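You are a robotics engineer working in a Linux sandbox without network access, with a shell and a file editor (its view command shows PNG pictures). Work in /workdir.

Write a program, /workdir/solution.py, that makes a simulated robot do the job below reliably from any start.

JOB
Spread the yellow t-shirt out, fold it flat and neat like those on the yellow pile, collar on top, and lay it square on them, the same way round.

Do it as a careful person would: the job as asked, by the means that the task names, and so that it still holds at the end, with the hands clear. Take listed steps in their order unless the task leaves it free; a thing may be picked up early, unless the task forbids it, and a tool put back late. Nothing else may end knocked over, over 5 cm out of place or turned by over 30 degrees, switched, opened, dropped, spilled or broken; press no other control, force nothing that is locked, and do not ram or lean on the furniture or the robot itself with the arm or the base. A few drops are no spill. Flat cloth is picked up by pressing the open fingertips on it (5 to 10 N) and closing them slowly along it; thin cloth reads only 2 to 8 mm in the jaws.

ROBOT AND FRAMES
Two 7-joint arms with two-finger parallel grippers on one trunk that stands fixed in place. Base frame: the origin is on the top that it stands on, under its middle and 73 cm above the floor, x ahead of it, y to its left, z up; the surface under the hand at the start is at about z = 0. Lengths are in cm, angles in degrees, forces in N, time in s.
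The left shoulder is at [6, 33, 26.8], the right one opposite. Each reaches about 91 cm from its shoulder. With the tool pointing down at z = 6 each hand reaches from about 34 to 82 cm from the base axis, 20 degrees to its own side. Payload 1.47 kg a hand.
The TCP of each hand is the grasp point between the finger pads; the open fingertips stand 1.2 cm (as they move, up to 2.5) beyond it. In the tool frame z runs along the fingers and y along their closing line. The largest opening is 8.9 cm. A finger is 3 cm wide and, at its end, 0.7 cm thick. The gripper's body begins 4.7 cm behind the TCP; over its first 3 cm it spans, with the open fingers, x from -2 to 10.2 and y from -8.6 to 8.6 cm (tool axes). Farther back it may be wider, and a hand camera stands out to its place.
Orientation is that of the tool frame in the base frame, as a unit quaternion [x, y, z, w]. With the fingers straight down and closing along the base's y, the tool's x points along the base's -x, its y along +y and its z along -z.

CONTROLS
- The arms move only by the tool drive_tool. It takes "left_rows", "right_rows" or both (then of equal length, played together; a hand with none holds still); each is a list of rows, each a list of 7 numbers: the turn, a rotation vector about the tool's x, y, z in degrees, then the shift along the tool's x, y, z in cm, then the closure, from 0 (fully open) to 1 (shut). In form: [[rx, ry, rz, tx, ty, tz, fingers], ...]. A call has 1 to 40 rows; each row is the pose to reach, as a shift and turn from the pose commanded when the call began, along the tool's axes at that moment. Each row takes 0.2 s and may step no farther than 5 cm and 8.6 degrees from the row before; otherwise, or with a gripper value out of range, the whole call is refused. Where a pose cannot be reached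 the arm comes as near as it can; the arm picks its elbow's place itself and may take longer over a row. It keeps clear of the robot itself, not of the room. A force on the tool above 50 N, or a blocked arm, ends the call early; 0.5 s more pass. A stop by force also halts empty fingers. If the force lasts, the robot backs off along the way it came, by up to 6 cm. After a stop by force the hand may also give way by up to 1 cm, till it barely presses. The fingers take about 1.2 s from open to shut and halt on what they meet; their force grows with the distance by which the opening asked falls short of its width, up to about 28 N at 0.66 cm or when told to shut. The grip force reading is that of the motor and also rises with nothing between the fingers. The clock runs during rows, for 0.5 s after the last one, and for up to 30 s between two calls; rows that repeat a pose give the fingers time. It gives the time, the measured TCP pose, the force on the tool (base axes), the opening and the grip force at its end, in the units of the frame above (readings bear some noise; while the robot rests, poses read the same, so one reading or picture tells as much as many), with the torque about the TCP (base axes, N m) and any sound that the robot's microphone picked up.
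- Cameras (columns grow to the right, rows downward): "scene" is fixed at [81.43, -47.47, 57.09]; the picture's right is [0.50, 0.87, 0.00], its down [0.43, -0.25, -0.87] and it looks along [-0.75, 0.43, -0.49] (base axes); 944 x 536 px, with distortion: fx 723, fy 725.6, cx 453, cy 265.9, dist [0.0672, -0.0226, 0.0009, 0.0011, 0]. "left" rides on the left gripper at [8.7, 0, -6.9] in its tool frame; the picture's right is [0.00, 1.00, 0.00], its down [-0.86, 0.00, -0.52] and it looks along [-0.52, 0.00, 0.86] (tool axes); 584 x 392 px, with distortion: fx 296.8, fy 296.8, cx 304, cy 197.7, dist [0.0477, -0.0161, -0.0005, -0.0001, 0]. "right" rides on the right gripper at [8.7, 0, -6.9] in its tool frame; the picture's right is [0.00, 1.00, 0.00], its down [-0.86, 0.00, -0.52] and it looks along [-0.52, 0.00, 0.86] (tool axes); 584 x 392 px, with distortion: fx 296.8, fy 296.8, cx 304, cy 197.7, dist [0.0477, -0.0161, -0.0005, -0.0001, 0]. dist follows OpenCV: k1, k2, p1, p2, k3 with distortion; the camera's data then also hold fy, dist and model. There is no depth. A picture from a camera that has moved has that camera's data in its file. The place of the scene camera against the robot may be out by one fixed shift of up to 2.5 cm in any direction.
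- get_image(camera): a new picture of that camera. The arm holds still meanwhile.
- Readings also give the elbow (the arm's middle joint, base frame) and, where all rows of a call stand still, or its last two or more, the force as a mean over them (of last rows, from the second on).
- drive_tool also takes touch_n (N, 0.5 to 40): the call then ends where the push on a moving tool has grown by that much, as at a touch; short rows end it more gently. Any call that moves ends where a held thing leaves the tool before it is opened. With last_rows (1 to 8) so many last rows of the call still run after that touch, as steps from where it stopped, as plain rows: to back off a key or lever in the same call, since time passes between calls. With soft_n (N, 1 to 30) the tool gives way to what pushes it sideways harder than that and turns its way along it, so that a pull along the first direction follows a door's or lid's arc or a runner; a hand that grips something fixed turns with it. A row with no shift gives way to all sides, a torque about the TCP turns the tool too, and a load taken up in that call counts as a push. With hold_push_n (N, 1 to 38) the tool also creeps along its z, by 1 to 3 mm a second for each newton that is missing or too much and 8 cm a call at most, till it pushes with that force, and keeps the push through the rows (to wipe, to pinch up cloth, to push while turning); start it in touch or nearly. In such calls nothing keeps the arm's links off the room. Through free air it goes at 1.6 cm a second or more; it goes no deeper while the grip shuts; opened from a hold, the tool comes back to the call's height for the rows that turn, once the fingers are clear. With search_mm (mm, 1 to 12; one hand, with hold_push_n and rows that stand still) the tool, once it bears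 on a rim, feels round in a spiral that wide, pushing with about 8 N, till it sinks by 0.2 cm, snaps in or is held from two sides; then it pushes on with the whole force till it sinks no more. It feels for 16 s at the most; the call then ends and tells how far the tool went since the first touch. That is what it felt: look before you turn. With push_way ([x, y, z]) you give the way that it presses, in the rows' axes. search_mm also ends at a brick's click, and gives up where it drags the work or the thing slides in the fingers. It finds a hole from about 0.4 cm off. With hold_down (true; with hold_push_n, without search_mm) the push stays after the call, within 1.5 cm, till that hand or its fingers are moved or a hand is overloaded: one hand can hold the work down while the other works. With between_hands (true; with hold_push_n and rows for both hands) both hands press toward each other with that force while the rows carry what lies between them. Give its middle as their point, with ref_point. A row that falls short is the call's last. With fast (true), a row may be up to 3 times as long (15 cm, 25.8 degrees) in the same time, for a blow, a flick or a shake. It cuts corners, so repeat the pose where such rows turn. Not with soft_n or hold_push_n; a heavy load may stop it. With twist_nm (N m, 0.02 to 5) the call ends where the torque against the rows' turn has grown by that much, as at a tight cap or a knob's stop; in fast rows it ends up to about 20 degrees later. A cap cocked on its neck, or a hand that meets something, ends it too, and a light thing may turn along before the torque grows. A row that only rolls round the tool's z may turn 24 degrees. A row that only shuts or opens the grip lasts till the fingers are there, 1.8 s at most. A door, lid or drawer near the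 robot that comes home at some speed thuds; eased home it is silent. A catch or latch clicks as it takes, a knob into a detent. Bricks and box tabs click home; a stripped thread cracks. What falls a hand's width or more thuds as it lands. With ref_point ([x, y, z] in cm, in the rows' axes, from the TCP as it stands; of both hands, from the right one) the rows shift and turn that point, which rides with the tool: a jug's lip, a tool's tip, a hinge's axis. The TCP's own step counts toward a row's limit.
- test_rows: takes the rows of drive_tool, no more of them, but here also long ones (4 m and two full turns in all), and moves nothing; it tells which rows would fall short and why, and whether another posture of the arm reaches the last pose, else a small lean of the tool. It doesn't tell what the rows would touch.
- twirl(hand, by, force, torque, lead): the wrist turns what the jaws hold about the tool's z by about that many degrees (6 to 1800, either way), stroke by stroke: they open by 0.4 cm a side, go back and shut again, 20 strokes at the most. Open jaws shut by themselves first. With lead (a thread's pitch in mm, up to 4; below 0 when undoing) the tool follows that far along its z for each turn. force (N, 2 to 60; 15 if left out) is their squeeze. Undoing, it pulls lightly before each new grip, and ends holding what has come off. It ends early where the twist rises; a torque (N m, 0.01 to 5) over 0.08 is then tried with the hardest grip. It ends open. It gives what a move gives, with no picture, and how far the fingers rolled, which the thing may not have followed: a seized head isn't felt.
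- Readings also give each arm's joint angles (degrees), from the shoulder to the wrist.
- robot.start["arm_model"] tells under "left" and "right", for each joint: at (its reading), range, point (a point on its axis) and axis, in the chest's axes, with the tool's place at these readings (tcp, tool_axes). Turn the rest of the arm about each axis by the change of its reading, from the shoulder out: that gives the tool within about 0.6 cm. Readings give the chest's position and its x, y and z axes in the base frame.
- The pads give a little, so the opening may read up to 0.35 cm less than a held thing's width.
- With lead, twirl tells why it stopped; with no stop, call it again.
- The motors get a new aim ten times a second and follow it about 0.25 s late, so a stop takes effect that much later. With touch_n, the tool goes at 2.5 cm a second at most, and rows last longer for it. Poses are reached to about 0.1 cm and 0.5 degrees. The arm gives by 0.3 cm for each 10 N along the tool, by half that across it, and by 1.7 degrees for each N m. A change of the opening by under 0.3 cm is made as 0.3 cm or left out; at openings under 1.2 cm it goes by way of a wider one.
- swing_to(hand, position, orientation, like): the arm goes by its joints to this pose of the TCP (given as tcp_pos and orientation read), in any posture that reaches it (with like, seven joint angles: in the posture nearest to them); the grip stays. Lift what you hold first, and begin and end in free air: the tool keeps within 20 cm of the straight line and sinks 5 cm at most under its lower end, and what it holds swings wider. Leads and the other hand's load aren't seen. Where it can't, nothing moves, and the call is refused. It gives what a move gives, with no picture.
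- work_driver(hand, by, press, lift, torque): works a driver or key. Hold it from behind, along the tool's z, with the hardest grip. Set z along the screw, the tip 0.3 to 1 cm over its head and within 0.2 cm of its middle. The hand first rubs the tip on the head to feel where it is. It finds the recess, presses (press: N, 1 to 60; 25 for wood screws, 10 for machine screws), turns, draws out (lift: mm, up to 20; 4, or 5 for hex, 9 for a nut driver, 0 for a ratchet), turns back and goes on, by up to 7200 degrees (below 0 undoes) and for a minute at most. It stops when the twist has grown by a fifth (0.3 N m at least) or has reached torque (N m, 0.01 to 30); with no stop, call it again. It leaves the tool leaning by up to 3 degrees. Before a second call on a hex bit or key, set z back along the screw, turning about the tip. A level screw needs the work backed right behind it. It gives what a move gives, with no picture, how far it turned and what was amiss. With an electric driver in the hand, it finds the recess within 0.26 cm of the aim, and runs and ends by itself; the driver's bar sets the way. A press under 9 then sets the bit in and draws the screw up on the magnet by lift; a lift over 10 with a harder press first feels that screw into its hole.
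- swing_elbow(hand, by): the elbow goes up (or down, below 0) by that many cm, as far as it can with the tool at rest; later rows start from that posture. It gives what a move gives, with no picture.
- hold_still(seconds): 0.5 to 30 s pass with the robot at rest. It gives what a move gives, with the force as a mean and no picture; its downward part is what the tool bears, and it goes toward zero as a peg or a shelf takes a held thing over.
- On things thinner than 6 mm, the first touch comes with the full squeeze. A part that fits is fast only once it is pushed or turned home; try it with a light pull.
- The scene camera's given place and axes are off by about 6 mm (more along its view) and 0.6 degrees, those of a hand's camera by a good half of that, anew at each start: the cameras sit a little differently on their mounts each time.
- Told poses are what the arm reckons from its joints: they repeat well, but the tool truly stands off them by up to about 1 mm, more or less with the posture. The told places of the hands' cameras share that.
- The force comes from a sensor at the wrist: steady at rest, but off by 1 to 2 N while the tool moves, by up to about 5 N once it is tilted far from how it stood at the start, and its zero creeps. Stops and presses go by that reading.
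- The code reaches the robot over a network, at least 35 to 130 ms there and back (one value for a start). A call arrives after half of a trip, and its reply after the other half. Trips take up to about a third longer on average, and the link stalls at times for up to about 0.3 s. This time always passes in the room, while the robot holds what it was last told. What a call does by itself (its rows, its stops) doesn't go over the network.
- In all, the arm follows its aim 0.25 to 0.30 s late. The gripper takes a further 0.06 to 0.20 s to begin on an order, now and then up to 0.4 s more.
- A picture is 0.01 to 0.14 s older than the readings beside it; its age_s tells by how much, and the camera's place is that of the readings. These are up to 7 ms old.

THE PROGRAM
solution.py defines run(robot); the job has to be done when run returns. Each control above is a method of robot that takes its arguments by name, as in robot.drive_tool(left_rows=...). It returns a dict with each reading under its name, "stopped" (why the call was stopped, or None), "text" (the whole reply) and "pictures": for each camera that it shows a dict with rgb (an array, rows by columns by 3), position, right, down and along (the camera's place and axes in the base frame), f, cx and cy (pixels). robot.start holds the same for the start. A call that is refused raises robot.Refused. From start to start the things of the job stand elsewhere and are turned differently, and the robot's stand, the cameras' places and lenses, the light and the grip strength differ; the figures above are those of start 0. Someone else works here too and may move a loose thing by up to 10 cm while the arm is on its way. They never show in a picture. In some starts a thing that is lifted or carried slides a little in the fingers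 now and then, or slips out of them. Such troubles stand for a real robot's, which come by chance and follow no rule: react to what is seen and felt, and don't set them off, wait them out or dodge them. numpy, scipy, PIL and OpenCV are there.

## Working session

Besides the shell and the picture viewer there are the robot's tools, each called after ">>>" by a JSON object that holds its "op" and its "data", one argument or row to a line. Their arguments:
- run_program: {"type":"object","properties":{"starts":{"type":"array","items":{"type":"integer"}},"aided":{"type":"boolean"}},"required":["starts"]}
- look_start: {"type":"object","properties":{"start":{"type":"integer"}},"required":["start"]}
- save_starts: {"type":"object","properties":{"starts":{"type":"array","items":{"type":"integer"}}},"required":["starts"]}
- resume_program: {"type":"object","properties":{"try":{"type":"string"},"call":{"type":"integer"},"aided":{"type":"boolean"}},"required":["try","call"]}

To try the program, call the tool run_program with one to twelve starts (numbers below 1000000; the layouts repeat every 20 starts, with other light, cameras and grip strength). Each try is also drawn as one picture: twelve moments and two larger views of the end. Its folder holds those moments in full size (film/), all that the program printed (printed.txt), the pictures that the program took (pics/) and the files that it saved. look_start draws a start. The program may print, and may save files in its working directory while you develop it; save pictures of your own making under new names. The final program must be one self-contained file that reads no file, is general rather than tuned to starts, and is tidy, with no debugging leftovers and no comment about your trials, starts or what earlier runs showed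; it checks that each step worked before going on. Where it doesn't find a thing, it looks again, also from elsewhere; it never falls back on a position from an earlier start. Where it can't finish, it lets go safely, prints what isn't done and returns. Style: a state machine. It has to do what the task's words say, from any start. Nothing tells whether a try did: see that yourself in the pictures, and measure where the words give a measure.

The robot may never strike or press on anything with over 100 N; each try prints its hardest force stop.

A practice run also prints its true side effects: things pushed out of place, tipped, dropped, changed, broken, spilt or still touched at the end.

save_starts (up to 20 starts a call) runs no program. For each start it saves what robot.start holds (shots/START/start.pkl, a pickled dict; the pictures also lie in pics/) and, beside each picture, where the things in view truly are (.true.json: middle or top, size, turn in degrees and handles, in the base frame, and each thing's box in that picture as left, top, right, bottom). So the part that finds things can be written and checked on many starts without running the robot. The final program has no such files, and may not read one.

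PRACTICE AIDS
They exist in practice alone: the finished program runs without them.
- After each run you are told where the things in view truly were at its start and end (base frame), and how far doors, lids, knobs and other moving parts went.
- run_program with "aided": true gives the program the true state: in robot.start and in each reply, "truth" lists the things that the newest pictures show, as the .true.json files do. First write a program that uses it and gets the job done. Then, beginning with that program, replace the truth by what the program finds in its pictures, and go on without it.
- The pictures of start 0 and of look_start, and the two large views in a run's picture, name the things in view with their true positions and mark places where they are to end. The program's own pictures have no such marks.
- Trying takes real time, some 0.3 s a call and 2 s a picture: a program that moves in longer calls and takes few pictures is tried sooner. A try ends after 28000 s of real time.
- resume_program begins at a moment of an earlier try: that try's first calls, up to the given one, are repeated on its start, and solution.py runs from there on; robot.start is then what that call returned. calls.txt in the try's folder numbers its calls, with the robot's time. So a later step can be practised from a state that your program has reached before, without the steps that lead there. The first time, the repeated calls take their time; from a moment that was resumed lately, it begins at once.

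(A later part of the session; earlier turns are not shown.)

```bash
cd /workdir; cat src/g_job.py; cat w/x1.py w/v.py w/mk.sh w/lg.sh w/o.py w/p.py
```

```text
# ---------------------------------------------------------------- the job

TIME_LIMIT = 1000.0
NEAREST, FARTHEST = 21.5, 73.0
TIP_INSET = 2.2
EDGE_WIDTH = 3.4
EDGE_BITE = EDGE_WIDTH - GAP
HEM_GRIP = HEM + [1.9, 0.0]
SLEEVE_GRIP = SLEEVE - [0.5, 0.4]
HALF_SPAN = 7.0


class Job:
    """The state machine: each state is a method that returns the next one."""

    def __init__(self, robot):
        self.robot = robot
        self.hands = Hands(robot)
        self.table = Table([*self.hands.shoulder.values(), (0, 0)])
        self.shape = self.diagonal = self.held_edge = None
        self.lays = self.strokes = self.turns = self.setbacks = 0
        self.undone = "the t-shirt is not spread out"

    def run(self):
        state = self.inspect_spread
        while state is not None:
            try:
                state = state()
            except (Trouble, self.robot.Refused) as trouble:
                print("Setback:", trouble)
                self.setbacks += 1
                state = self.recover if state != self.give_up else None
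            if state is not None and (self.setbacks > 8 or self.time_left() < 0):
                self.setbacks = -1
                state = self.give_up
        print("Done: the folded t-shirt lies on the pile." if self.undone is None else "Not done: " + self.undone + ".")

    def time_left(self):
        return TIME_LIMIT - self.hands.state["clock"]

    def survey(self):
        self.hands.travel({h: self.hands.survey_pose(h) for h in HANDS})
        return [self.hands.view(h) for h in HANDS]

    def look(self):
        views = self.survey()
        self.table.see(views)
        return views

    def within_reach(self, hand, xy):
        radius = np.linalg.norm(xy - self.hands.shoulder[hand], axis=-1)
        return (radius > NEAREST) & (radius < FARTHEST)

    # ------------------------------------------------------------ spreading

    def inspect_spread(self):
        self.look()
        table = self.table
        if area(table.shirt) < 0.72 * SHIRT_AREA:
            return self.draw_out if self.diagonal is None else self.take_free_corner
        self.diagonal = None
        self.shape = Fit(table.shirt, SHIRT)
        if table.map.shows_print(table.shirt) or not self.lies_foldable():
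            return self.take_edge
        if self.strokes < 2 and self.pleats():
            return self.smooth
        if self.lays < 6 and max(self.flaw(side) for side in (1, -1)) > 1.0:
            return self.take_edge
        return self.fold_sides

    def draw_out(self):
        """Trails the heap by a tip, then by the tail that shows, so that two opposite corners come out."""
        hands, table = self.hands, self.table
        self.lays = 0
        self.undone = "the t-shirt is not spread out"
        tip = sharpest_tip(table.shirt, lambda xy: self.within_reach("left", xy) & table.can_pinch(xy))
        if not self.within_reach("left", tip):
            raise Trouble("no tip of the t-shirt is within reach")
        hands.travel({"right": hands.waiting_pose("right")})
        self.pinch_tip("left", table.shirt, tip)
        end = self.trail("left")
        hands.let_go(["left"])
        hands.travel({"left": hands.waiting_pose("left")})
        self.pinch_tail("right", end)
        self.pinch_tail("left", self.trail("right"))
        return self.lay_diagonal

    def pinch_tip(self, hand, mask, tip):
        out = near_angle(pointing(mask, tip), 90 * SIDE[hand])
        spot = tip - TIP_INSET * direction(out)
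        yaw = out + self.hands.camera_side(hand, [(spot, out), ((30, 20 * SIDE[hand]), 90 * SIDE[hand])])
        self.hands.pinch_tips({hand: (spot, out, yaw)})
        return yaw - out + 90 * SIDE[hand]

    def trail(self, hand):
        """Lifts the cloth clear of the table and lays it down behind the hand, toward that hand's side."""
        hands, table, side = self.hands, self.table, SIDE[hand]
        x = table.far_edge - 13
        ys = side * np.arange(0, 38)
        free = np.cumprod(sample(table.room_to_things, np.c_[np.full(len(ys), x), ys]) > 9)
        end = np.array([x, ys[np.argmax(free * np.abs(ys))]])
        start = (min(x - 3, 50), np.clip(end[1] - 52 * side, -17, 17))
        hands.go({hand: [hands.raised(hand), hands.reach(hand, start, 54, 30 * side), 2, hands.reach(hand, end, 8, 80 * side)]})
        hands.check_hold([hand])
        return end

    def pinch_tail(self, hand, end):
        hands, table, side = self.hands, self.table, SIDE[hand]
        hands.travel({hand: hands.overlook(hand, end + [-17, 44 * side], 48)})
        seen = Map([hands.view(hand)], 0.5)
        mask = table.cloth_near(seen, end + [-4, 25 * side], table.room_to_pile < 1.5)
        if mask is None:
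            raise Trouble("the trailed t-shirt is not in view")
        rim = outline(mask & grow(seen.yellow, 1.0))
        tail = rim[np.argmax(np.linalg.norm(rim - end, axis=1) * self.within_reach(hand, rim))]
        if np.linalg.norm(tail - end) < 25:
            raise Trouble("the t-shirt did not trail out")
        self.tail_yaw = self.pinch_tip(hand, mask, tail)

    def lay_diagonal(self):
        """Stretches the two held corners apart and lays what hangs between them down as a triangle."""
        hands, table = self.hands, self.table
        yaws = {"left": self.tail_yaw, "right": -90.0}

        def line(frame, span, z):
            return {h: hands.reach(h, frame.at([0, SIDE[h] * span / 2]), z, yaws[h] + frame.angle) for h in HANDS}

        middle = (hands.now("left")[1] + hands.now("right")[1]) / 2
        hands.follow([{h: hands.raised(h, 10) for h in HANDS},
                      line(Frame((table.far_edge - 36, np.clip(middle, -8, 4)), 0), hands.span() - 2, 42), 1])
        span = hands.stretch(56)
        box = cover_points(mirrored([[7, 0], [7, span / 2 + 3], [-12, span / 2 + 1], [-29, 10], [-29, 0]]))
        goal = table.best_place(lambda at, angle: np.minimum(table.room(at(box), -3, 0).min(1), 3) - 0.02 * abs(angle)
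                                + 0.02 * at([0, 0])[:, 0] @ [1, 0] - 0.03 * np.abs(at([0, 0])[:, 0, 1] + 5),
                                range(-10, 11, 5))
        start = Frame((max(goal.origin[0] - 40, 25), np.clip(goal.origin[1], -6, 3)), 0)
        hands.follow([line(start, span, 33), 1, line(goal, span, 3.2)])
        hands.check_hold()
        hands.let_go(HANDS)
        self.diagonal = goal
        return self.inspect_spread

    def take_free_corner(self):
        """Takes the triangle's apex and one end of its base: between them runs an edge of the t-shirt."""
        hands, table = self.hands, self.table
        base, self.diagonal = self.diagonal, None
        rim = outline(table.shirt)
        apex = rim[np.argmin(base.local(rim)[:, 0])]
        ends = {h: rim[np.argmax(base.local(rim) @ [0.5, 0.87 * SIDE[h]])] for h in HANDS}
        choices = [tips for tips in ({"left": apex, "right": ends["right"]}, {"left": ends["left"], "right": apex})
                   if 24 < np.linalg.norm(tips["left"] - tips["right"]) < 40
                   and all(self.within_reach(h, xy) and sample(table.room_to_edge, xy[None])[0] > 1 for h, xy in tips.items())]
        if not choices:
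            return self.draw_out
        tips = choices[0]
        place = self.work_place()
        goals = self.side_goals(Frame(place.origin + [1, 2], place.angle))
        turn = heading(goals["left"] - goals["right"]) - near_angle(heading(tips["left"] - tips["right"]), 90)
        grips, yaws = {}, {}
        for h in HANDS:
            final = heading(goals["left"] - goals["right"]) + (0 if h == "left" else -180)
            out = near_angle(pointing(table.shirt, tips[h]), final - turn)
            spot = tips[h] - TIP_INSET * direction(out)
            offset = hands.camera_side(h, [(spot, out), (goals[h], final)])
            grips[h], yaws[h] = (spot, out, out + offset), final + offset
        hands.pinch_tips(grips)
        self.held_edge = goals, yaws, 30.5
        return self.lay_out

    def work_place(self):
        """Where the t-shirt is folded: collar to the left, in free room, with all four corners within reach."""
        table, rim = self.table, cover_points(SHIRT)

        def worth(at, angle):
            hem = np.linalg.norm(at(HEM_GRIP - [0, 1.5])[:, 0] - self.hands.shoulder["right"], axis=-1)
            return (np.minimum(table.room(at(rim), -1.0, -1.5).min(1), 3.5) + 0.8 * np.minimum(hem - NEAREST - 2.5, 0)
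                    + 0.5 * np.minimum(at(SLEEVE)[:, 0, 0] - 14, 0) - 0.02 * abs(angle - 92)
                    - 0.05 * at([0, 0])[:, 0, 0])
        return table.best_place(worth, range(80, 111, 4))

    @staticmethod
    def side_goals(place):
        return {"left": place.at(SLEEVE_GRIP - [0, EDGE_BITE]), "right": place.at(HEM_GRIP - [0, EDGE_BITE])}

    def side_grips(self, side):
        """The places on the edge, at the sleeve and at the hem, where a side of the spread t-shirt is taken."""
        shape, flip = self.shape, np.array([1, side])
        sleeve = shape.local(shape.corner(SLEEVE * flip, 82 * side)) + [-0.5, -5 * side]
        hem = shape.local(shape.corner(HEM * flip, 135 * side)) + [1.9, -5 * side]
        grips = {}
        for hand, inside in (("left", sleeve), ("right", hem)):
            edge = shape.edge(shape.at(inside), shape.angle + 90 * side)
            overhang = max(1.2 - sample(self.table.room_to_edge, edge[None])[0], 0.0)
            grips[hand] = edge - 2.0 * min(overhang, 1.0) * side * shape.axes[1]
        return grips

    def hem_grips(self):
        shape = self.shape
        edges = [shape.edge(shape.at(shape.local(shape.corner(HEM * [1, side], 135 * side)) + [5, -1.9 * side]),
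                            shape.angle + 180) for side in (1, -1)]
        return [dict(zip(HANDS, edges)), dict(zip(HANDS, edges[::-1]))]

    def can_take(self, grips, out):
        spots = {h: xy - 1.3 * direction(out) for h, xy in grips.items()}
        return (abs(near_angle(heading(grips["left"] - grips["right"]) - 90, 0)) < 112
                and all(self.within_reach(h, xy) and sample(self.table.room_to_pile, xy[None])[0] > 1.5
                        and sample(self.table.room_to_things, xy[None])[0] > 2.0 for h, xy in spots.items()))

    def lies_foldable(self):
        return (abs(self.shape.angle - 92) < 30
                and all(self.can_take(self.side_grips(side), self.shape.angle + 90 * side) for side in (1, -1)))

    def flaw(self, side):
        """How much is amiss at a side's two corners; about 1 is the most that can be folded."""
        shape, flip = self.shape, np.array([1, side])
        return max(np.linalg.norm(shape.corner(SLEEVE * flip, 82 * side) - shape.at(SLEEVE * flip)) / 5.0,
                   np.linalg.norm(shape.corner(HEM * flip, 135 * side) - shape.at(HEM * flip)) / 3.5)

    def take_edge(self):
        """Takes the edge from which laying out anew brings the t-shirt nearest to lying face down, collar left."""
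        hands, shape = self.hands, self.shape
        face_up = self.table.map.shows_print(shape.mask)
        place = self.work_place()
        choices = []
        for side in (1, -1):
            ends_face_up = face_up == (side == 1)
            choices.append((ends_face_up + 1.2 * min(self.flaw(side), 2.0), self.side_grips(side), shape.angle + 90 * side,
                            self.side_goals(place), place.angle + 90))
        across = Frame(np.mean(list(self.side_goals(place).values()), axis=0) + [0, 3], 15)
        for grips in self.hem_grips():
            choices.append((5.0, grips, shape.angle + 180, {h: across.at([0, 14.2 * SIDE[h]]) for h in HANDS}, 195.0))
        choices = [choice for choice in choices if self.can_take(choice[1], choice[2])]
        if not choices or self.lays > 7:
            return self.draw_out
        _, grips, out, goals, final_out = min(choices, key=lambda choice: choice[0])
        turn = near_angle(heading(goals["left"] - goals["right"]), 90) - near_angle(heading(grips["left"] - grips["right"]), 90)
        final = near_angle(final_out, out + turn, 180) + 90
        offsets = {h: hands.camera_side(h, [(grips[h], out + 90), (goals[h], final)]) for h in HANDS}
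        hands.pinch_edges({h: (grips[h], out, out + 90 + offsets[h]) for h in HANDS}, 2, EDGE_WIDTH)
        self.held_edge = goals, {h: final + offsets[h] for h in HANDS}, float(np.linalg.norm(goals["left"] - goals["right"]))
        return self.lay_out

    def lay_out(self):
        """Lets the t-shirt hang from the held edge and draws it onto the table, toward the robot."""
        hands = self.hands
        goals, yaws, most = self.held_edge
        line = Frame((goals["left"] + goals["right"]) / 2, heading(goals["left"] - goals["right"]) - 90)
        way = Frame(line.origin, line.angle - np.degrees(np.arctan(SLEEVE_RISE / most)))

        def edge(ahead, z, span, rise=SLEEVE_RISE):
            level = np.sqrt(span ** 2 - rise ** 2)
            return {h: hands.reach(h, way.at([ahead, SIDE[h] * level / 2]), z + SIDE[h] * rise / 2, yaws[h]) for h in HANDS}

        hands.follow([{h: hands.raised(h, 9) for h in HANDS}, edge(30, 49, min(hands.span() - 0.5, most)), 1])
        hands.check_hold()
        span = hands.stretch(most)
        down = {h: hands.reach(h, line.at([0, SIDE[h] * span / 2]), 1.6, yaws[h]) for h in HANDS}
        hands.follow([edge(47, 46, span), 4, edge(7, 7, span), down], step=4.2)
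        hands.check_hold()
        hands.brush_off(line.angle + 165, 0.8, 3.5)
        self.lays += 1
        self.strokes = 0
        return self.inspect_spread

    def pleats(self):
        """For each hand the stroke that would pull out a pleat: at a shoulder and at the hem."""
        shape, strokes = self.shape, {}
        for hand, site, around, radius in (("left", [12, 12], [13, 13], 12), ("right", [-17, 11.5], HEM, 11)):
            lags = [(shape.lag(np.multiply(around, [1, side]), radius)[0], shape.at(np.multiply(site, [1, side])))
                    for side in (1, -1)]
            lag, place = max(lags, key=lambda pair: np.linalg.norm(pair[0]))
            if np.linalg.norm(lag) > 1.3:
                strokes[hand] = place + lag, place - 0.3 * unit(lag)
        return strokes

    def smooth(self):
        hands = self.hands
        hands.drag({h: [(xy, hands.azimuth(h, ends[0]) + 55 * SIDE[h]) for xy in ends] for h, ends in self.pleats().items()},
                   0.25, 1.0)
        self.strokes += 1
        return self.inspect_spread

    # ------------------------------------------------------------ folding

    def fold_sides(self):
        """Folds each side, with its sleeve, onto the back."""
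        shape = self.shape
        self.undone = "the t-shirt is not folded"
        for side, height in ((-1, 0.9), (1, 1.1)):
            edges, targets = self.side_grips(side), {}
            for hand, nominal in (("left", SLEEVE_GRIP), ("right", HEM_GRIP)):
                a, b = shape.local(edges[hand])
                targets[hand] = shape.at([a, side * (2 * FOLD_LINE + 0.3 - (abs(b) + nominal[1]) / 2)])
            self.hands.fold(edges, targets, shape.angle - 90 * side, 2, EDGE_WIDTH, height, 12.0)
        self.turns = 0
        return self.inspect_strip

    def inspect_strip(self):
        self.look()
        self.shape = strip = Fit(self.table.shirt, STRIP, self.shape.angle + np.arange(-24, 25, 4))
        widths = strip.centre_between_sides([14, 4, -8, -18])
        if widths.min() < 14.5 or widths.max() > 21.5 or strip.excess(2.5) > 6 or strip.lack(3.0) > 10:
            print("Setback: the sides are not folded evenly")
            return self.inspect_spread
        if abs(near_angle(strip.angle - 175, 0)) < 22 and self.can_take(self.shoulder_grips(), strip.angle):
            return self.fold_in_half
        if self.turns >= 3:
            raise Trouble("the t-shirt does not turn")
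        return self.turn_strip

    def turn_strip(self):
        """Slides the strip round till its collar points at the robot."""
        hands, table, strip = self.hands, self.table, self.shape
        rim = cover_points(STRIP)
        goal = table.best_place(lambda at, angle: np.minimum(table.room(at(rim), 1, 0).min(1), 3) - 0.03 * abs(angle - 172)
                                - 0.1 * np.linalg.norm(at([0, 0])[:, 0] - [41, -6], axis=-1), range(164, 185, 4))
        turn = near_angle(goal.angle - strip.angle, 0)
        shares = np.linspace(0, 1, 5 + int(abs(turn) / 4))
        frames = [Frame(strip.origin + (goal.origin - strip.origin) * u, strip.angle + turn * u) for u in shares]
        paths = {}
        for hand, a in (("left", 14.0), ("right", -15.0)):
            site = [a, 6.5 * np.sign(strip.local(frames[1].at([a, 0]))[1])]
            path = [(frame.at(site), strip.angle + turn * u) for frame, u in zip(frames, shares)]
            offset = hands.camera_side(hand, [path[0], path[-1]])
            paths[hand] = [(xy, yaw + offset) for xy, yaw in path]
        hands.drag(paths, 0.45, 2.0)
        self.turns += 1
        Frame.__init__(strip, goal.origin, goal.angle)
        return self.inspect_strip

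    def shoulder_grips(self):
        strip = self.shape
        return {h: strip.edge(strip.at([10, -HALF_SPAN * SIDE[h]]), strip.angle) for h in HANDS}

    def fold_in_half(self):
        """Takes the shoulders over onto the hem."""
        strip = self.shape
        hem = np.median([strip.local(strip.edge(strip.at([-10, b]), strip.angle + 180))[0] for b in (-6, -3, 0, 3, 6)])
        targets = {h: strip.at([hem - 0.2, -HALF_SPAN * SIDE[h]]) for h in HANDS}
        self.hands.fold(self.shoulder_grips(), targets, strip.angle + 180, 4, 4.2, 1.4, 25.0)
        self.undone = "the folded t-shirt is not on the pile"
        return self.inspect_packet

    # ------------------------------------------------------------ stacking

    def inspect_packet(self):
        views = self.look()
        table = self.table
        self.shape = packet = table.fit_packet(Map(views, 1.2), GRID[table.shirt].mean(0))
        if packet is not None:
            packet.centre_between_sides([-7, -2, 3, 6])
        if packet is None or packet.excess(2.5) > 5 or packet.lack(2.5) > 8:
            print("Setback: the t-shirt is not folded neatly")
            return self.inspect_spread
        return self.stack

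    def stack(self):
        """Lifts the folded t-shirt by all layers of its collar end and lays it on the pile, fold first."""
        hands, packet, pile = self.hands, self.shape, self.table.pile
        half = HALF_SPAN - 0.2
        edges = {h: packet.edge(packet.at([0, half * SIDE[h]]), packet.angle) for h in HANDS}
        bite = hands.pinch_edges({h: (edges[h] + 0.2 * packet.axes[0], packet.angle, packet.angle + 90 * SIDE[h])
                                  for h in HANDS}, 8, 4.5)
        held = np.mean([packet.local(edges[h])[0] - bite[h] for h in HANDS]) + 1.0
        hands.follow([hands.pair(packet, a, half, z, 10) for a, z in ((held, 6), (-3, 16), (-7, 25))], step=2.5)
        hands.check_hold()
        half += CARRY_SPREAD
        hands.follow([hands.pair(pile, -7, half, 26, 30), hands.pair(pile, -9, half, 24, 35), 3], step=2.5)
        hands.check_hold()
        hands.follow([hands.pair(pile, a, half, PILE_TOP + z, lean)
                      for a, z, lean in ((-9, 17.5, 35), (-1, 10.5, 35), (held, 2.6, 30))] + [1], step=1.6)
        hands.brush_off(pile.angle, PILE_TOP + LAST_BRUSH)
        return self.inspect_pile

    def inspect_pile(self):
        pile = self.table.pile
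        seen = Map(self.survey(), PILE_TOP + 1.5)
        top = self.table.fit_packet(seen, pile.origin)
        if (top is not None and np.linalg.norm(top.origin - pile.origin) < 2.0
                and abs(near_angle(top.angle - pile.angle, 0)) < 10 and top.excess(2.0) < 5):
            self.undone = None
        else:
            self.undone = "the t-shirt does not lie square on the pile"
        return None

    # ------------------------------------------------------------ setbacks

    def put_down(self):
        """Lowers whatever cloth is still held onto the free part of the table, and opens the hands."""
        hands = self.hands
        holding = [h for h in HANDS if hands.holds(h) and hands.now(h)[2] > 12]
        hands.move({h: changed(hands.now(h), width=TIP_WIDTH) for h in HANDS if h not in holding[:1]})
        for hand in holding[:1]:
            hands.travel({OTHER[hand]: hands.waiting_pose(OTHER[hand])})
            yaw = 30 * SIDE[hand]
            hands.move({hand: [hands.reach(hand, (42, -10), 50, yaw), 2, hands.reach(hand, (46, -6), 8, yaw)]})
            hands.let_go([hand])

    def recover(self):
        self.diagonal = None
        self.put_down()
        return self.inspect_spread

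    def give_up(self):
        self.put_down()
        self.survey()


SLEEVE_RISE = 4.0
CARRY_SPREAD = 0.2
LAST_BRUSH = 3.2


def run(robot):
    Job(robot).run()
_run=run
def _wrap(name):
    f=getattr(Job,name)
    def g(self):
        print(f'>> {name} t={self.hands.state["clock"]:.0f}')
        nxt=f(self); S=self.shape; T=self.table
        try:
            if name=='inspect_spread':
                print('   area',round(area(T.shirt)/SHIRT_AREA,2),'pile',T.pile.origin.round(1),round(T.pile.angle),end=' ')
                if area(T.shirt)>=.72*SHIRT_AREA: print('fit',S.origin.round(1),round(S.angle),'share',round(S.share,2),'up',T.map.shows_print(T.shirt),'flaw',[round(float(self.flaw(s)),1) for s in (1,-1)],'foldable',self.lies_foldable(),'pleats',{h[0]:(v[1]-v[0]).round(1).tolist() for h,v in self.pleats().items()},end='')
                print('')
            if name in('inspect_strip','inspect_packet') and S is not None:
                print('   fit',S.origin.round(1),round(S.angle),'share',round(S.share,2),'w',S.centre_between_sides([14,4,-8,-18] if name=='inspect_strip' else [-7,0,6]).round(1),'excess',S.excess(1.5),S.excess(2.5),'lack',S.lack(1.5),S.lack(3))
            if name=='lay_out': print('   goals',{h:v.round(1).tolist() for h,v in self.held_edge[0].items()})
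        except Exception as e: print('dbg',repr(e))
        return nxt
    g.__name__=name; setattr(Job,name,g)
for _n in 'inspect_spread draw_out lay_diagonal take_free_corner take_edge lay_out smooth fold_sides inspect_strip turn_strip fold_in_half inspect_packet stack inspect_pile recover give_up'.split(): _wrap(_n)
def run(robot):
    import traceback
    robot=Spy(robot); sid=IDS.get(tuple(robot.start['right_tcp_pos']),-1); globals().update(VARS(sid)); print('start',sid,VARS(sid))
    try: _run(robot)
    except Exception: print(traceback.format_exc())
def VARS(s): return dict(TIME_LIMIT=520,SLEEVE_RISE=[0.,4.,8.][s%3])
#!/bin/bash
cd /workdir; (cat src/[a-y]_*.py; echo -n "IDS="; cat w/ids.txt; cat w/dbg.py "$@") > solution.py; python3 -m py_compile solution.py; date
#!/bin/bash
# compact log
sed -E 's/ R=[0-9]+//; s/ q=[^]]*] e=[^]]*]//g; s/own .* open/open/; s/, /,/g; s/np.float32//g; s/array//g' /workdir/runs/$1/log.txt | grep -v "pic \(left\|scene\)" | cut -c1-${2:-170}
from tools import *
# usage: o.py RUN COLS start[:i,j] ...   (all survey pictures of the right camera by default)
run=sys.argv[1]; ims=[]
for a in sys.argv[3:]:
    s,_,k=a.partition(':'); fs=sorted(glob.glob(f'/workdir/runs/{run}_start{s}/pics/*_right.png'))
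    if k: fs=[fs[int(i)] for i in k.split(',')]
    else: fs=[f for f in fs if load(f)["position"][2]>60][int(os.environ.get("S",1)):]
    for f in fs:
        im=ortho(View(load(f)),12,76,-46,38,0.3,6); cv2.putText(im,f'{s}:{os.path.basename(f)}',(30,35),0,.5,(0,0,255),1); ims.append(im)
cv2.imwrite('/workdir/w/m.png',mont(ims,int(sys.argv[2]),int(os.environ.get('W',450))))
from tools import *
# usage: p.py RUN_start COLS W  n1 n2 ... (picture numbers, or a-b ranges; optional :cam filter)
run=sys.argv[1]; fs=sorted(glob.glob(f'/workdir/runs/{run}/pics/*.png')); ims=[]
for a in sys.argv[4:]:
    a,_,cam=a.partition(':'); lo,_,hi=a.partition('-'); hi=hi or lo
    for f in fs:
        b=os.path.basename(f)
        if int(lo)<=int(b.split('_')[0])<=int(hi) and cam in b:
            im=cv2.resize(cv2.imread(f),(584,392)); cv2.putText(im,b,(5,20),0,.7,(0,0,255),2); ims.append(im)
cv2.imwrite('/workdir/w/m.png',mont(ims,int(sys.argv[2]),int(sys.argv[3])))
```

```bash
cd /workdir; for s in 0 2 5 6 1 3 4 8 10 13 14 15; do echo "=== $s"; grep -v "^  #" runs/021_start$s/log.txt | grep -v "^  pic" | tr '\n' '|' | sed 's/>> //g; s/np.float32//g' | cut -c1-2600; echo; done
```

```text
=== 0
start 0 {'TIME_LIMIT': 520, 'SLEEVE_RISE': 0.0}|inspect_spread t=0|   area 0.22 pile [30.5 26.7] 9||draw_out t=7|lay_diagonal t=65|inspect_spread t=80|   area 0.54 pile [30.4 26.6] 9||take_free_corner t=86|lay_out t=108|   goals {'left': [23.0, 4.2], 'right': [32.6, -25.5]}|inspect_spread t=123|   area 0.84 pile [30.6 26.6] 9|fit [ 41.8 -10.7] 82 share 0.49 up False flaw [1.9, 2.5] foldable True pleats {'r': [2.6, -6.3]}||smooth t=132|inspect_spread t=143|   area 0.89 pile [30.6 26.6] 10|fit [ 42.4 -14.3] 79 share 0.63 up False flaw [1.9, 1.8] foldable False pleats {'r': [-3.7, -3.7]}||take_edge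 t=147|lay_out t=170|   goals {'left': [22.0, 2.2], 'right': [31.6, -27.5]}|inspect_spread t=186|   area 0.99 pile [30.7 26.6] 9|fit [44.3 -8.4] 91 share 0.84 up False flaw [0.3, 1.4] foldable True pleats {'r': [1.2, -1.7]}||smooth t=195|inspect_spread t=205|   area 0.99 pile [30.7 26.6] 9|fit [44.7 -9.1] 90 share 0.84 up False flaw [0.4, 1.1] foldable True pleats {'r': [1.2, -1.2]}||smooth t=209|inspect_spread t=219|   area 0.99 pile [30.7 26.6] 9|fit [45.4 -9.9] 90 share 0.87 up False flaw [0.4, 1.0] foldable True pleats {}||fold_sides t=223|Setback: a move was cut short: out of reach|recover t=238|inspect_spread t=239|   area 0.99 pile [30.4 26.6] 9|fit [45.3 -9.9] 90 share 0.89 up False flaw [0.4, 0.9] foldable True pleats {}||fold_sides t=248|inspect_strip t=287|   fit [ 45.6 -10.7] 89 share 0.94 w [19.4 19.2 18.9 17.6] excess 0.0 0.0 lack 1.1875 0.0|turn_strip t=295|inspect_strip t=316|   fit [41.6 -6.2] 171 share 0.91 w [19.4 19.4 19.2 18.1] excess 0.0 0.0 lack 0.6875 0.0|fold_in_half t=324|inspect_packet t=357|   fit [52.7 -8. ] -8 share 0.8 w [19.7 19.3 18.3] excess 0.1875 0.0 lack 0.0 0.0|stack t=364|inspect_pile t=396|Not done: the t-shirt does not lie square on the pile.|

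=== 2
start 2 {'TIME_LIMIT': 520, 'SLEEVE_RISE': 8.0}|inspect_spread t=0|   area 0.22 pile [28.1 24.4] 21||draw_out t=9|lay_diagonal t=72|inspect_spread t=88|   area 0.61 pile [28.  24.3] 21||take_free_corner t=95|lay_out t=119|   goals {'left': [23.0, 3.2], 'right': [32.6, -26.5]}|inspect_spread t=136|   area 0.9 pile [28.  24.3] 21|fit [44.9 -6.2] 17 share 0.67 up True flaw [1.6, 1.2] foldable False pleats {'l': [-3.7, 4.2]}||take_edge t=145|lay_out t=165|   goals {'left': [22.0, 1.2], 'right': [31.6, -28.5]}|inspect_spread t=181|   area 0.95 pile [28.  24.3] 21|fit [41.1 -7.6] 100 share 0.82 up True flaw [1.2, 0.4] foldable True pleats {'l': [-3.8, -2.1]}||take_edge t=192|lay_out t=219|   goals {'left': [22.0, 1.2], 'right': [31.6, -28.5]}|inspect_spread t=234|   area 1.04 pile [28.1 24.4] 21|fit [44.2 -7.3] 92 share 0.88 up False flaw [0.3, 0.3] foldable True pleats {'l': [1.7, 1.2]}||smooth t=242|inspect_spread t=257|   area 1.03 pile [28.1 24.3] 22|fit [44.1 -7.2] 93 share 0.97 up False flaw [0.1, 0.3] foldable True pleats {}||fold_sides t=265|inspect_strip t=310|   fit [43.8 -7.5] 92 share 0.64 w [19.7 19.6 20.1 19.4] excess 0.0 0.0 lack 0.0 0.0|turn_strip t=316|inspect_strip t=338|   fit [40.6 -5.9] 171 share 0.69 w [19.4 19.6 20.1 19.6] excess 0.0 0.0 lack 0.0 0.0|fold_in_half t=347|inspect_packet t=378|   fit [51.1 -7.4] -7 share 0.67 w [20.3 20.3 19.8] excess 0.5625 0.0 lack 0.0 0.0|stack t=385|inspect_pile t=418|Not done: the t-shirt does not lie square on the pile.|

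=== 5
start 5 {'TIME_LIMIT': 520, 'SLEEVE_RISE': 8.0}|inspect_spread t=0|   area 0.21 pile [28.7 25. ] -3||draw_out t=8|lay_diagonal t=74|inspect_spread t=92|   area 0.72 pile [28.7 25.1] -3||take_free_corner t=98|lay_out t=124|   goals {'left': [23.0, 1.2], 'right': [32.6, -28.5]}|inspect_spread t=138|   area 0.76 pile [28.7 25.1] -3|fit [ 44.7 -13.6] 86 share 0.33 up False flaw [1.4, 2.6] foldable True pleats {'l': [2.7, -3.7], 'r': [3.6, -7.8]}||smooth t=147|inspect_spread t=164|   area 0.85 pile [28.6 25.1] -2|fit [ 44.2 -16.9] 88 share 0.45 up False flaw [1.4, 1.0] foldable False pleats {'l': [-3.8, -1.6], 'r': [-3.2, -3.7]}||take_edge t=171|lay_out t=190|   goals {'left': [22.0, -0.8], 'right': [31.6, -30.5]}|inspect_spread t=205|   area 0.88 pile [28.7 25. ] -3|fit [ 43.5 -13.2] 90 share 0.47 up False flaw [0.8, 1.3] foldable True pleats {'r': [2.1, -3.8]}||smooth t=213|inspect_spread t=225|   area 0.9 pile [28.6 25. ] -4|fit [ 43.7 -13.3] 88 share 0.56 up False flaw [1.1, 0.4] foldable True pleats {'l': [-1.7, 2.2], 'r': [-3.8, 0.5]}||smooth t=229|inspect_spread t=245|   area 0.92 pile [28.6 25.1] -3|fit [ 43.4 -13.7] 88 share 0.66 up False flaw [0.3, 1.2] foldable True pleats {'r': [2.8, -1.7]}||take_edge t=254|lay_out t=276|   goals {'left': [22.0, -0.8], 'right': [31.6, -30.5]}|inspect_spread t=290|   area 0.91 pile [28.6 25. ] -4|fit [ 43.2 -12.6] 89 share 0.57 up False flaw [0.6, 1.1] foldable True pleats {'r': [2.2, -2.2]}||smooth t=298|inspect_spread t=310|   area 0.91 pile [28.6 25.1] -4|fit [ 43.2 -12.8] 88 share 0.57 up False flaw [1.1, 0.3] foldable True pleats {'l': [-1.2, 1.7], 'r': [-3.3, 0.0]}||smooth t=315|inspect_spread t=332|   area 0.94 pile [28.7 25.1] -2|fit [ 43.  -13.3] 88 share 0.7 up False flaw [0.3, 0.9] foldable True pleats {'r': [1.7,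 -2.2]}||fold_sides t=341|Setback: a move was cut short: out of reach|recover t=358|inspect_spread t=359|   area 0.94 pile [28.7 25.1] -3|fit [ 42.4 -13.3] 87 share 0.74 up False flaw [0.6, 0.8] foldable True pleats {'r': [0.6, -2.3]}||fold_sides t=367|inspect_strip t=422|   fit [ 43.6 -13.5] 84 share 0.88 w [18.4 18.8 19.5 18.6] excess 0.0 0.0 lack 1.4375 0.0|turn_strip t=430|inspect_strip t=451|   fit [41.4 -6.5] 172 share 0.73 w [18.3 19.  20.  19.1] excess 0.0 0.0 lack 4.6875 0.0|fold_in_half t=460|inspect_packet t=489|   fit [51.4 -7.6] -10 share 0.72 w [20.  19.7 19.5] excess 0.8125 0.0 lack 0.0 0.0|stack t=496|give_up t=529|Not done: the folded t-shirt is not on the pile.|

=== 6
start 6 {'TIME_LIMIT': 520, 'SLEEVE_RISE': 0.0}|inspect_spread t=0|   area 0.22 pile [29.6 23.6] -11||draw_out t=8|lay_diagonal t=74|inspect_spread t=90|   area 0.61 pile [29.6 23.6] -11||take_free_corner t=96|lay_out t=117|   goals {'left': [23.0, -0.8], 'right': [32.6, -30.5]}|inspect_spread t=132|   area 0.79 pile [29.6 23.6] -11|fit [41.7 -7.9] 177 share 0.4 up True flaw [1.0, 2.9] foldable False pleats {'l': [0.0, 4.8], 'r': [0.0, 1.8]}||take_edge t=140|lay_out t=164|   goals {'left': [22.0, -2.8], 'right': [31.6, -32.5]}|inspect_spread t=178|   area 0.92 pile [29.7 23.5] -11|fit [ 42.8 -14.2] -67 share 0.61 up True flaw [1.0, 0.9] foldable False pleats {'r': [-1.1, 3.3]}||take_edge t=186|lay_out t=207|   goals {'left': [23.1, -0.9], 'right': [30.4, -28.4]}|inspect_spread t=221|   area 0.91 pile [29.6 23.6] -11|fit [ 44.8 -10.3] 14 share 0.71 up True flaw [1.5, 1.6] foldable False pleats {'l': [-1.1, 2.3]}||take_edge t=230|lay_out t=252|   goals {'left': [22.0, -2.8], 'right': [31.6, -32.5]}|inspect_spread t=267|   area 0.91 pile [29.6 23.6] -11|fit [ 38.8 -11.2] 94 share 0.56 up True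 flaw [1.3, 2.2] foldable True pleats {'l': [-2.3, -1.1], 'r': [-4.3, -0.5]}||take_edge t=276|lay_out t=304|   goals {'left': [22.0, -2.8], 'right': [31.6, -32.5]}|inspect_spread t=320|   area 1.01 pile [29.7 23.7] -10|fit [ 43.5 -13.1] 91 share 0.93 up False flaw [0.2, 0.5] foldable True pleats {}||fold_sides t=328|inspect_strip t=371|   fit [ 42.6 -13.5] 92 share 0.97 w [18.4 18.7 19.2 19.2] excess 0.0 0.0 lack 0.0 0.0|turn_strip t=378|inspect_strip t=399|   fit [40.5 -6.5] 171 share 0.92 w [18.4 19.1 19.4 19.1] excess 0.0 0.0 lack 0.0 0.0|fold_in_half t=408|inspect_packet t=435|   fit [52.5 -9.1] -2 share 0.72 w [19.4 19.7 19.2] excess 0.0 0.0 lack 0.0 0.0|stack t=442|inspect_pile t=474|Not done: the t-shirt does not lie square on the pile.|

=== 1
start 1 {'TIME_LIMIT': 520, 'SLEEVE_RISE': 4.0}|inspect_spread t=0|   area 0.2 pile [27.7 23.1] 8||draw_out t=8|lay_diagonal t=70|inspect_spread t=85|   area 0.55 pile [27.7 23.1] 7||take_free_corner t=91|lay_out t=115|   goals {'left': [20.4, -0.3], 'right': [32.0, -29.4]}|inspect_spread t=130|   area 0.91 pile [27.6 23.1] 8|fit [ 40.2 -10.6] 85 share 0.55 up False flaw [1.3, 0.9] foldable True pleats {'l': [-1.7, 2.8], 'r': [-3.3, 0.0]}||smooth t=138|inspect_spread t=156|   area 0.93 pile [27.6 23.1] 8|fit [ 39.3 -11. ] 86 share 0.71 up False flaw [0.8, 1.4] foldable False pleats {'r': [4.3, -1.1]}||take_edge t=164|lay_out t=188|   goals {'left': [19.9, -2.9], 'right': [33.5, -31.1]}|inspect_spread t=201|   area 0.97 pile [27.6 23.2] 7|fit [ 44.6 -11.4] 97 share 0.69 up True flaw [0.3, 2.3] foldable True pleats {'r': [4.3, -0.5]}||take_edge t=209|Setback: the cloth's edge is not where it should be|recover t=209|inspect_spread t=221|   area 0.95 pile [27.6 23.2] 7|fit [ 44.7 -11.5] 96 share 0.69 up True flaw [0.3, 1.4] foldable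 True pleats {'l': [-1.8, 0.6], 'r': [3.8, -1.1]}||take_edge t=224|lay_out t=248|   goals {'left': [17.9, -2.9], 'right': [31.5, -31.1]}|inspect_spread t=262|   area 0.96 pile [27.6 23.1] 8|fit [ 42.2 -10.4] 96 share 0.7 up False flaw [0.4, 2.3] foldable True pleats {'r': [2.7, -3.2]}||smooth t=271|inspect_spread t=282|   area 0.97 pile [27.6 23.1] 7|fit [ 43. -11.] 95 share 0.82 up True flaw [0.3, 1.2] foldable True pleats {'r': [2.3, -0.6]}||take_edge t=287|lay_out t=309|   goals {'left': [19.4, -2.3], 'right': [31.0, -31.4]}|inspect_spread t=322|   area 0.99 pile [27.6 23.2] 8|fit [ 43.  -11.2] 92 share 0.79 up True flaw [0.1, 2.3] foldable True pleats {'r': [7.3, -0.5]}||take_edge t=331|Setback: the cloth's edge is not where it should be|recover t=331|inspect_spread t=344|   area 0.99 pile [27.6 23.2] 8|fit [ 43.  -11.2] 92 share 0.82 up True flaw [0.1, 2.3] foldable True pleats {'r': [6.3, -0.5]}||take_edge t=347|Setback: the cloth's edge is not where it should be|recover t=347|inspect_spread t=360|   area 0.97 pile [27.6 23.1] 8|fit [ 43.1 -11.3] 92 share 0.86 up False flaw [0.1, 2.0] foldable True pleats {'r': [7.3, -0.5]}||smooth t=363|inspect_spread t=375|   area 0.97 pile [27.6 23.1] 7|fit [ 46.5 -12.3] 104 share 0.74 up True flaw [0.1, 2.3] foldable True pleats {'r': [6.3, 1.6]}||take_edge t=378|lay_out t=399|Setback: a move was cut short: out of reach|recover t=401|Setback: a move was cut short: out of reach|recover t=412|inspect_spread t=413|   area 0.34 pile [27.7 23. ] 8||draw_out t=423|lay_diagonal t=483|inspect_sp

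=== 3
start 3 {'TIME_LIMIT': 520, 'SLEEVE_RISE': 0.0}|inspect_spread t=0|   area 0.21 pile [28.4 19.9] -4||draw_out t=7|lay_diagonal t=65|inspect_spread t=81|   area 0.51 pile [28.5 19.9] -3||take_free_corner t=89|draw_out t=89|lay_diagonal t=155|inspect_spread t=173|   area 0.45 pile [28.5 20. ] -4||take_free_corner t=180|Setback: a move was cut short: stopped in row 1 (left hand): the arm was blocked (hand on the other arm); the commanded pose is now the measured one|recover t=195|inspect_spread t=201|   area 0.45 pile [28.4 20. ] -4||draw_out t=204|lay_diagonal t=267|inspect_spread t=284|   area 0.6 pile [28.5 19.9] -4||take_free_corner t=290|lay_out t=317|   goals {'left': [24.0, -2.8], 'right': [33.6, -32.5]}|inspect_spread t=332|   area 0.71 pile [28.4 20. ] -4||draw_out t=341|lay_diagonal t=412|inspect_spread t=429|   area 0.66 pile [28.5 19.9] -4||take_free_corner t=435|lay_out t=454|   goals {'left': [18.9, -5.9], 'right': [32.5, -34.1]}|inspect_spread t=470|   area 0.89 pile [28.5 20. ] -4|fit [ 42.6 -11.9] -54 share 0.48 up True flaw [1.4, 0.5] foldable False pleats {'r': [1.1, 4.3]}||take_edge t=480|lay_out t=502|   goals {'left': [24.1, -2.9], 'right': [31.4, -30.4]}|inspect_spread t=518|   area 0.92 pile [28.4 19.9] -4|fit [ 46.6 -10.7] 16 share 0.7 up True flaw [1.6, 1.2] foldable False pleats {'l': [-2.1, 3.8]}||give_up t=529|Not done: the t-shirt is not spread out.|

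=== 4
start 4 {'TIME_LIMIT': 520, 'SLEEVE_RISE': 4.0}|inspect_spread t=0|   area 0.22 pile [22.7 15.9] -9||draw_out t=8|lay_diagonal t=78|inspect_spread t=93|   area 0.55 pile [22.7 15.9] -10||take_free_corner t=98|draw_out t=98|lay_diagonal t=162|inspect_spread t=177|   area 0.41 pile [22.7 15.9] -10||take_free_corner t=183|lay_out t=208|   goals {'left': [18.5, -8.5], 'right': [34.1, -35.7]}|inspect_spread t=221|   area 0.51 pile [22.6 15.9] -9||draw_out t=230|lay_diagonal t=296|inspect_spread t=312|   area 0.63 pile [22.7 15.9] -9||take_free_corner t=322|lay_out t=351|   goals {'left': [18.5, -8.5], 'right': [34.1, -35.7]}|inspect_spread t=364|   area 0.87 pile [22.7 15.9] -10|fit [ 41.4 -13.4] 105 share 0.44 up True flaw [0.3, 1.8] foldable True pleats {'l': [-3.3, 0.0], 'r': [3.8, -2.1]}||take_edge t=374|lay_out t=398|   goals {'left': [17.5, -10.5], 'right': [33.1, -37.7]}|inspect_spread t=413|   area 0.95 pile [22.7 15.9] -10|fit [ 39.8 -14.1] 104 share 0.64 up True flaw [0.4, 1.1] foldable True pleats {'l': [-1.2, 1.2], 'r': [2.2, -1.7]}||take_edge t=421|lay_out t=446|Setback: a move was cut short: stopped in row 5 (left hand): the held thing left the tool; the commanded pose is now the measured one|recover t=451|inspect_spread t=463|   area 0.17 pile [22.6 15.9] -9||draw_out t=471|give_up t=534|Not done: the t-shirt is not spread out.|

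=== 8
start 8 {'TIME_LIMIT': 520, 'SLEEVE_RISE': 8.0}|inspect_spread t=0|   area 0.21 pile [29.9 16.9] -14||draw_out t=9|lay_diagonal t=73|inspect_spread t=88|   area 0.54 pile [29.7 16.9] -14||take_free_corner t=95|lay_out t=116|   goals {'left': [25.0, -4.8], 'right': [34.6, -34.5]}|inspect_spread t=130|   area 0.84 pile [29.9 16.9] -13|fit [ 43.5 -19.4] 82 share 0.51 up False flaw [1.0, 2.8] foldable False pleats {'r': [7.3, -3.6]}||take_edge t=138|lay_out t=161|   goals {'left': [24.0, -6.8], 'right': [33.6, -36.5]}|inspect_spread t=176|   area 0.96 pile [29.9 16.9] -14|fit [ 45.7 -18. ] 85 share 0.82 up False flaw [0.6, 0.4] foldable False pleats {'r': [-1.8, 0.0]}||take_edge t=185|lay_out t=208|   goals {'left': [24.0, -6.8], 'right': [33.6, -36.5]}|inspect_spread t=223|   area 0.97 pile [29.9 16.9] -14|fit [ 44.9 -19. ] 86 share 0.89 up False flaw [0.6, 0.4] foldable False pleats {'r': [-1.8, 0.0]}||take_edge t=231|lay_out t=254|   goals {'left': [24.0, -6.8], 'right': [33.6, -36.5]}|inspect_spread t=268|   area 0.96 pile [29.9 16.9] -13|fit [ 46.5 -18.4] 88 share 0.83 up False flaw [0.5, 0.7] foldable False pleats {'r': [1.8, -0.6]}||take_edge t=277|lay_out t=301|   goals {'left': [24.0, -6.8], 'right': [33.6, -36.5]}|inspect_spread t=315|   area 0.94 pile [29.8 16.9] -14|fit [ 46.9 -18.7] 89 share 0.78 up False flaw [0.4, 1.6] foldable False pleats {'r': [4.3, -1.1]}||take_edge t=324|lay_out t=347|   goals {'left': [24.0, -6.8], 'right': [33.6, -36.5]}|inspect_spread t=360|   area 0.94 pile [29.9 16.8] -14|fit [ 46.9 -18.8] 88 share 0.75 up False flaw [0.4, 1.2] foldable False pleats {'r': [2.8, -1.1]}||take_edge t=368|lay_out t=392|   goals {'left': [24.0, -6.8], 'right': [33.6, -36.5]}|inspect_spread t=406|   area 0.95 pile [29.9 16.8] -13|fit [ 46.5 -17.9] 89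 share 0.75 up False flaw [0.3, 1.2] foldable False pleats {'r': [2.8, -0.6]}||take_edge t=414|lay_out t=436|   goals {'left': [24.0, -6.8], 'right': [33.6, -36.5]}|inspect_spread t=450|   area 0.94 pile [29.8 16.9] -14|fit [ 46.9 -19.3] 89 share 0.63 up False flaw [0.5, 1.3] foldable False pleats {'r': [2.8, -1.7]}||take_edge t=458|draw_out t=458|give_up t=531|Not done: the t-shirt is not spread out.|

=== 10
start 10 {'TIME_LIMIT': 520, 'SLEEVE_RISE': 4.0}|inspect_spread t=0|   area 0.21 pile [29.2 23.7] 16||draw_out t=8|lay_diagonal t=71|inspect_spread t=88|   area 0.54 pile [29.2 23.7] 16||take_free_corner t=94|lay_out t=121|   goals {'left': [23.0, 2.2], 'right': [32.6, -27.5]}|inspect_spread t=134|   area 0.83 pile [29.3 23.7] 15|fit [ 41.5 -11.8] 81 share 0.52 up False flaw [1.3, 2.7] foldable True pleats {'r': [5.2, -5.2]}||smooth t=144|inspect_spread t=156|   area 0.89 pile [29.3 23.7] 15|fit [ 42.3 -14.7] 79 share 0.6 up False flaw [1.8, 1.5] foldable False pleats {'r': [1.1, -3.3]}||take_edge t=160|lay_out t=190|   goals {'left': [23.1, 2.1], 'right': [30.4, -25.4]}|inspect_spread t=207|   area 0.88 pile [29.2 23.7] 16|fit [42.8 -9.6] 4 share 0.53 up False flaw [1.2, 1.6] foldable False pleats {'l': [-1.1, 2.8], 'r': [-3.8, -0.5]}||take_edge t=215|lay_out t=244|   goals {'left': [22.0, 0.2], 'right': [31.6, -29.5]}|inspect_spread t=258|   area 0.91 pile [29.2 23.7] 16|fit [40.6 -9.9] 92 share 0.64 up False flaw [1.2, 1.8] foldable True pleats {'r': [2.2, -3.2]}||smooth t=270|inspect_spread t=281|   area 0.9 pile [29.2 23.7] 16|fit [ 41.7 -12.1] 91 share 0.63 up False flaw [1.4, 1.4] foldable True pleats {'r': [-3.8, -1.1]}||smooth t=286|inspect_spread t=298|   area 0.92 pile [29.2 23.7] 16|fit [ 40.5 -12.9] 87 share 0.67 up False flaw [1.1, 1.7] foldable True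 pleats {'r': [2.2, -2.7]}||take_edge t=302|lay_out t=327|   goals {'left': [22.0, 0.2], 'right': [31.6, -29.5]}|inspect_spread t=342|   area 0.94 pile [29.3 23.7] 16|fit [ 42.3 -10.2] 86 share 0.7 up False flaw [1.2, 1.6] foldable True pleats {'r': [-3.3, 0.0]}||smooth t=352|inspect_spread t=363|   area 0.94 pile [29.2 23.7] 16|fit [ 41.1 -10.7] 84 share 0.72 up False flaw [0.8, 1.7] foldable False pleats {'r': [2.8, -1.7]}||take_edge t=368|lay_out t=399|   goals {'left': [22.0, 0.2], 'right': [31.6, -29.5]}|inspect_spread t=414|   area 0.92 pile [29.3 23.7] 17|fit [ 42.6 -13.5] 83 share 0.6 up True flaw [1.7, 2.0] foldable True pleats {'r': [-1.1, -4.8]}||take_edge t=424|Setback: a move was cut short: out of reach|recover t=446|inspect_spread t=447|   area 0.92 pile [29.2 23.7] 16|fit [ 42.6 -13.5] 83 share 0.58 up True flaw [1.6, 1.9] foldable True pleats {'r': [-1.6, -4.8]}||take_edge t=455|Setback: a move was cut short: out of reach|recover t=475|inspect_spread t=476|   area 0.92 pile [29.2 23.7] 16|fit [ 42.7 -13.4] 83 share 0.6 up True flaw [1.7, 2.0] foldable True pleats {'r': [-1.6, -4.8]}||take_edge t=484|Setback: a move was cut short: out of reach|recover t=503|inspect_spread t=504|  

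=== 13
start 13 {'TIME_LIMIT': 520, 'SLEEVE_RISE': 4.0}|inspect_spread t=0|   area 0.21 pile [33.1 19.9] 12||draw_out t=8|lay_diagonal t=74|inspect_spread t=90|   area 0.58 pile [33.1 19.8] 11||take_free_corner t=97|Setback: a move was cut short: stopped in row 3 (left hand): the arm was blocked (arm near the other arm); the commanded pose is now the measured one|recover t=112|inspect_spread t=114|   area 0.58 pile [33.1 19.9] 12||draw_out t=120|lay_diagonal t=182|inspect_spread t=199|   area 0.64 pile [33.1 19.8] 12||take_free_corner t=205|lay_out t=232|   goals {'left': [23.0, -2.8], 'right': [32.6, -32.5]}|inspect_spread t=246|   area 0.88 pile [33.1 19.8] 12|fit [ 41.7 -13. ] 97 share 0.52 up False flaw [0.9, 1.6] foldable True pleats {'l': [-2.8, -1.1], 'r': [4.8, -2.1]}||smooth t=254|inspect_spread t=273|   area 0.9 pile [33.  19.9] 12|fit [ 40.6 -14.2] 101 share 0.57 up False flaw [1.0, 0.3] foldable True pleats {'l': [-3.2, -2.7], 'r': [-1.7, -2.8]}||smooth t=281|inspect_spread t=299|   area 0.91 pile [33.1 19.8] 12|fit [ 38.6 -15.5] 106 share 0.69 up False flaw [1.1, 0.5] foldable True pleats {'l': [-3.2, -2.7], 'r': [0.0, -2.3]}||take_edge t=308|lay_out t=331|   goals {'left': [22.0, -4.8], 'right': [31.6, -34.5]}|inspect_spread t=345|   area 0.95 pile [33.2 19.9] 12|fit [ 42.5 -13.9] 96 share 0.75 up False flaw [0.5, 0.2] foldable True pleats {'l': [-2.3, 0.0]}||smooth t=354|inspect_spread t=369|   area 0.94 pile [33.1 19.9] 12|fit [ 41.2 -14.5] 100 share 0.78 up False flaw [0.8, 0.3] foldable True pleats {'l': [-2.8, -1.7], 'r': [0.0, -1.8]}||smooth t=376|inspect_spread t=394|   area 0.94 pile [33.1 19.8] 12|fit [ 39.6 -15.2] 104 share 0.82 up False flaw [0.8, 0.3] foldable True pleats {'l': [-2.7, -2.2]}||fold_sides t=403|inspect_strip t=447|   fit [ 39.7 -15.1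] 104 share 0.98 w [17.9 18.2 18.4 17.2] excess 0.0 0.0 lack 0.0 0.0|turn_strip t=454|inspect_strip t=475|   fit [41.2 -5.6] 176 share 0.93 w [17.9 18.2 18.5 17.7] excess 0.0 0.0 lack 0.0625 0.0|fold_in_half t=486|inspect_packet t=516|   fit [55.2 -7.1] 3 share 0.88 w [18.6 18.4 19. ] excess 0.0 0.0 lack 0.0 0.0|give_up t=522|Not done: the folded t-shirt is not on the pile.|

=== 14
start 14 {'TIME_LIMIT': 520, 'SLEEVE_RISE': 8.0}|inspect_spread t=0|   area 0.21 pile [30.1 37.7] 3||draw_out t=9|lay_diagonal t=69|inspect_spread t=85|   area 0.58 pile [30.  37.7] 2||take_free_corner t=92|lay_out t=115|   goals {'left': [19.0, 14.2], 'right': [28.6, -15.5]}|inspect_spread t=129|   area 0.58 pile [29.2 36.8] -3||draw_out t=135|lay_diagonal t=197|inspect_spread t=215|   area 0.58 pile [30.  37.7] 2||take_free_corner t=222|Setback: a move was cut short: stopped in row 2 (left hand): the arm was blocked (arm near the other arm); the commanded pose is now the measured one|recover t=238|inspect_spread t=241|   area 0.58 pile [30.  37.8] 2||draw_out t=246|lay_diagonal t=305|inspect_spread t=323|   area 0.67 pile [30.  37.7] 2||take_free_corner t=329|lay_out t=357|   goals {'left': [19.0, 14.2], 'right': [28.6, -15.5]}|inspect_spread t=374|   area 0.77 pile [30.  37.7] 2|fit [38.  7.] -56 share 0.56 up False flaw [4.1, 1.2] foldable False pleats {'r': [-1.0, 8.3]}||take_edge t=381|lay_out t=407|   goals {'left': [18.0, 12.2], 'right': [27.6, -17.5]}|inspect_spread t=426|   area 0.7 pile [30.  37.7] 3||draw_out t=435|lay_diagonal t=504|give_up t=522|Not done: the t-shirt is not spread out.|

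=== 15
start 15 {'TIME_LIMIT': 520, 'SLEEVE_RISE': 0.0}|inspect_spread t=0|   area 0.21 pile [30.6 33.8] -3||draw_out t=10|lay_diagonal t=74|Setback: the right hand holds no cloth|recover t=81|inspect_spread t=94|   area 0.19 pile [30.7 33.8] -2||draw_out t=100|lay_diagonal t=158|inspect_spread t=178|   area 0.7 pile [30.6 33.8] -3||take_free_corner t=184|lay_out t=209|   goals {'left': [20.0, 10.2], 'right': [29.6, -19.5]}|inspect_spread t=223|   area 0.91 pile [30.6 33.7] -3|fit [40.   2.4] 91 share 0.64 up False flaw [0.5, 1.1] foldable True pleats {'l': [-2.2, 2.7], 'r': [2.3, 0.0]}||smooth t=228|inspect_spread t=240|   area 0.95 pile [30.6 33.7] -3|fit [39.1  1.9] 93 share 0.75 up False flaw [0.5, 0.2] foldable True pleats {'l': [-2.3, -0.6], 'r': [-1.8, 0.0]}||smooth t=246|inspect_spread t=258|   area 0.96 pile [30.6 33.7] -3|fit [37.8  1.8] 96 share 0.86 up False flaw [0.5, 0.2] foldable True pleats {'l': [-2.3, -1.1]}||fold_sides t=263|inspect_strip t=301|   fit [38.3  1.6] 95 share 0.98 w [18.4 18.7 18.7 17.4] excess 0.0 0.0 lack 0.0 0.0|turn_strip t=310|inspect_strip t=333|   fit [34.9 13. ] -176 share 0.94 w [19.2 19.  18.7 18.2] excess 0.0 0.0 lack 0.6875 0.0|turn_strip t=339|inspect_strip t=355|   fit [34.6 13.1] -177 share 0.98 w [19.2 19.2 19.1 18.4] excess 0.0 0.0 lack 0.0 0.0|turn_strip t=360|inspect_strip t=376|Setback: the t-shirt does not turn|recover t=389|inspect_spread t=392|   area 0.54 pile [39.  -9.8] -82||draw_out t=395|lay_diagonal t=453|inspect_spread t=469|   area 0.57 pile [39.  -9.8] -82||take_free_corner t=476|lay_out t=500|Setback: a move was cut short: out of reach|recover t=505|inspect_spread t=518|Setback: the t-shirt is not in view|give_up t=525|Not done: the t-shirt is not spread out.|
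```

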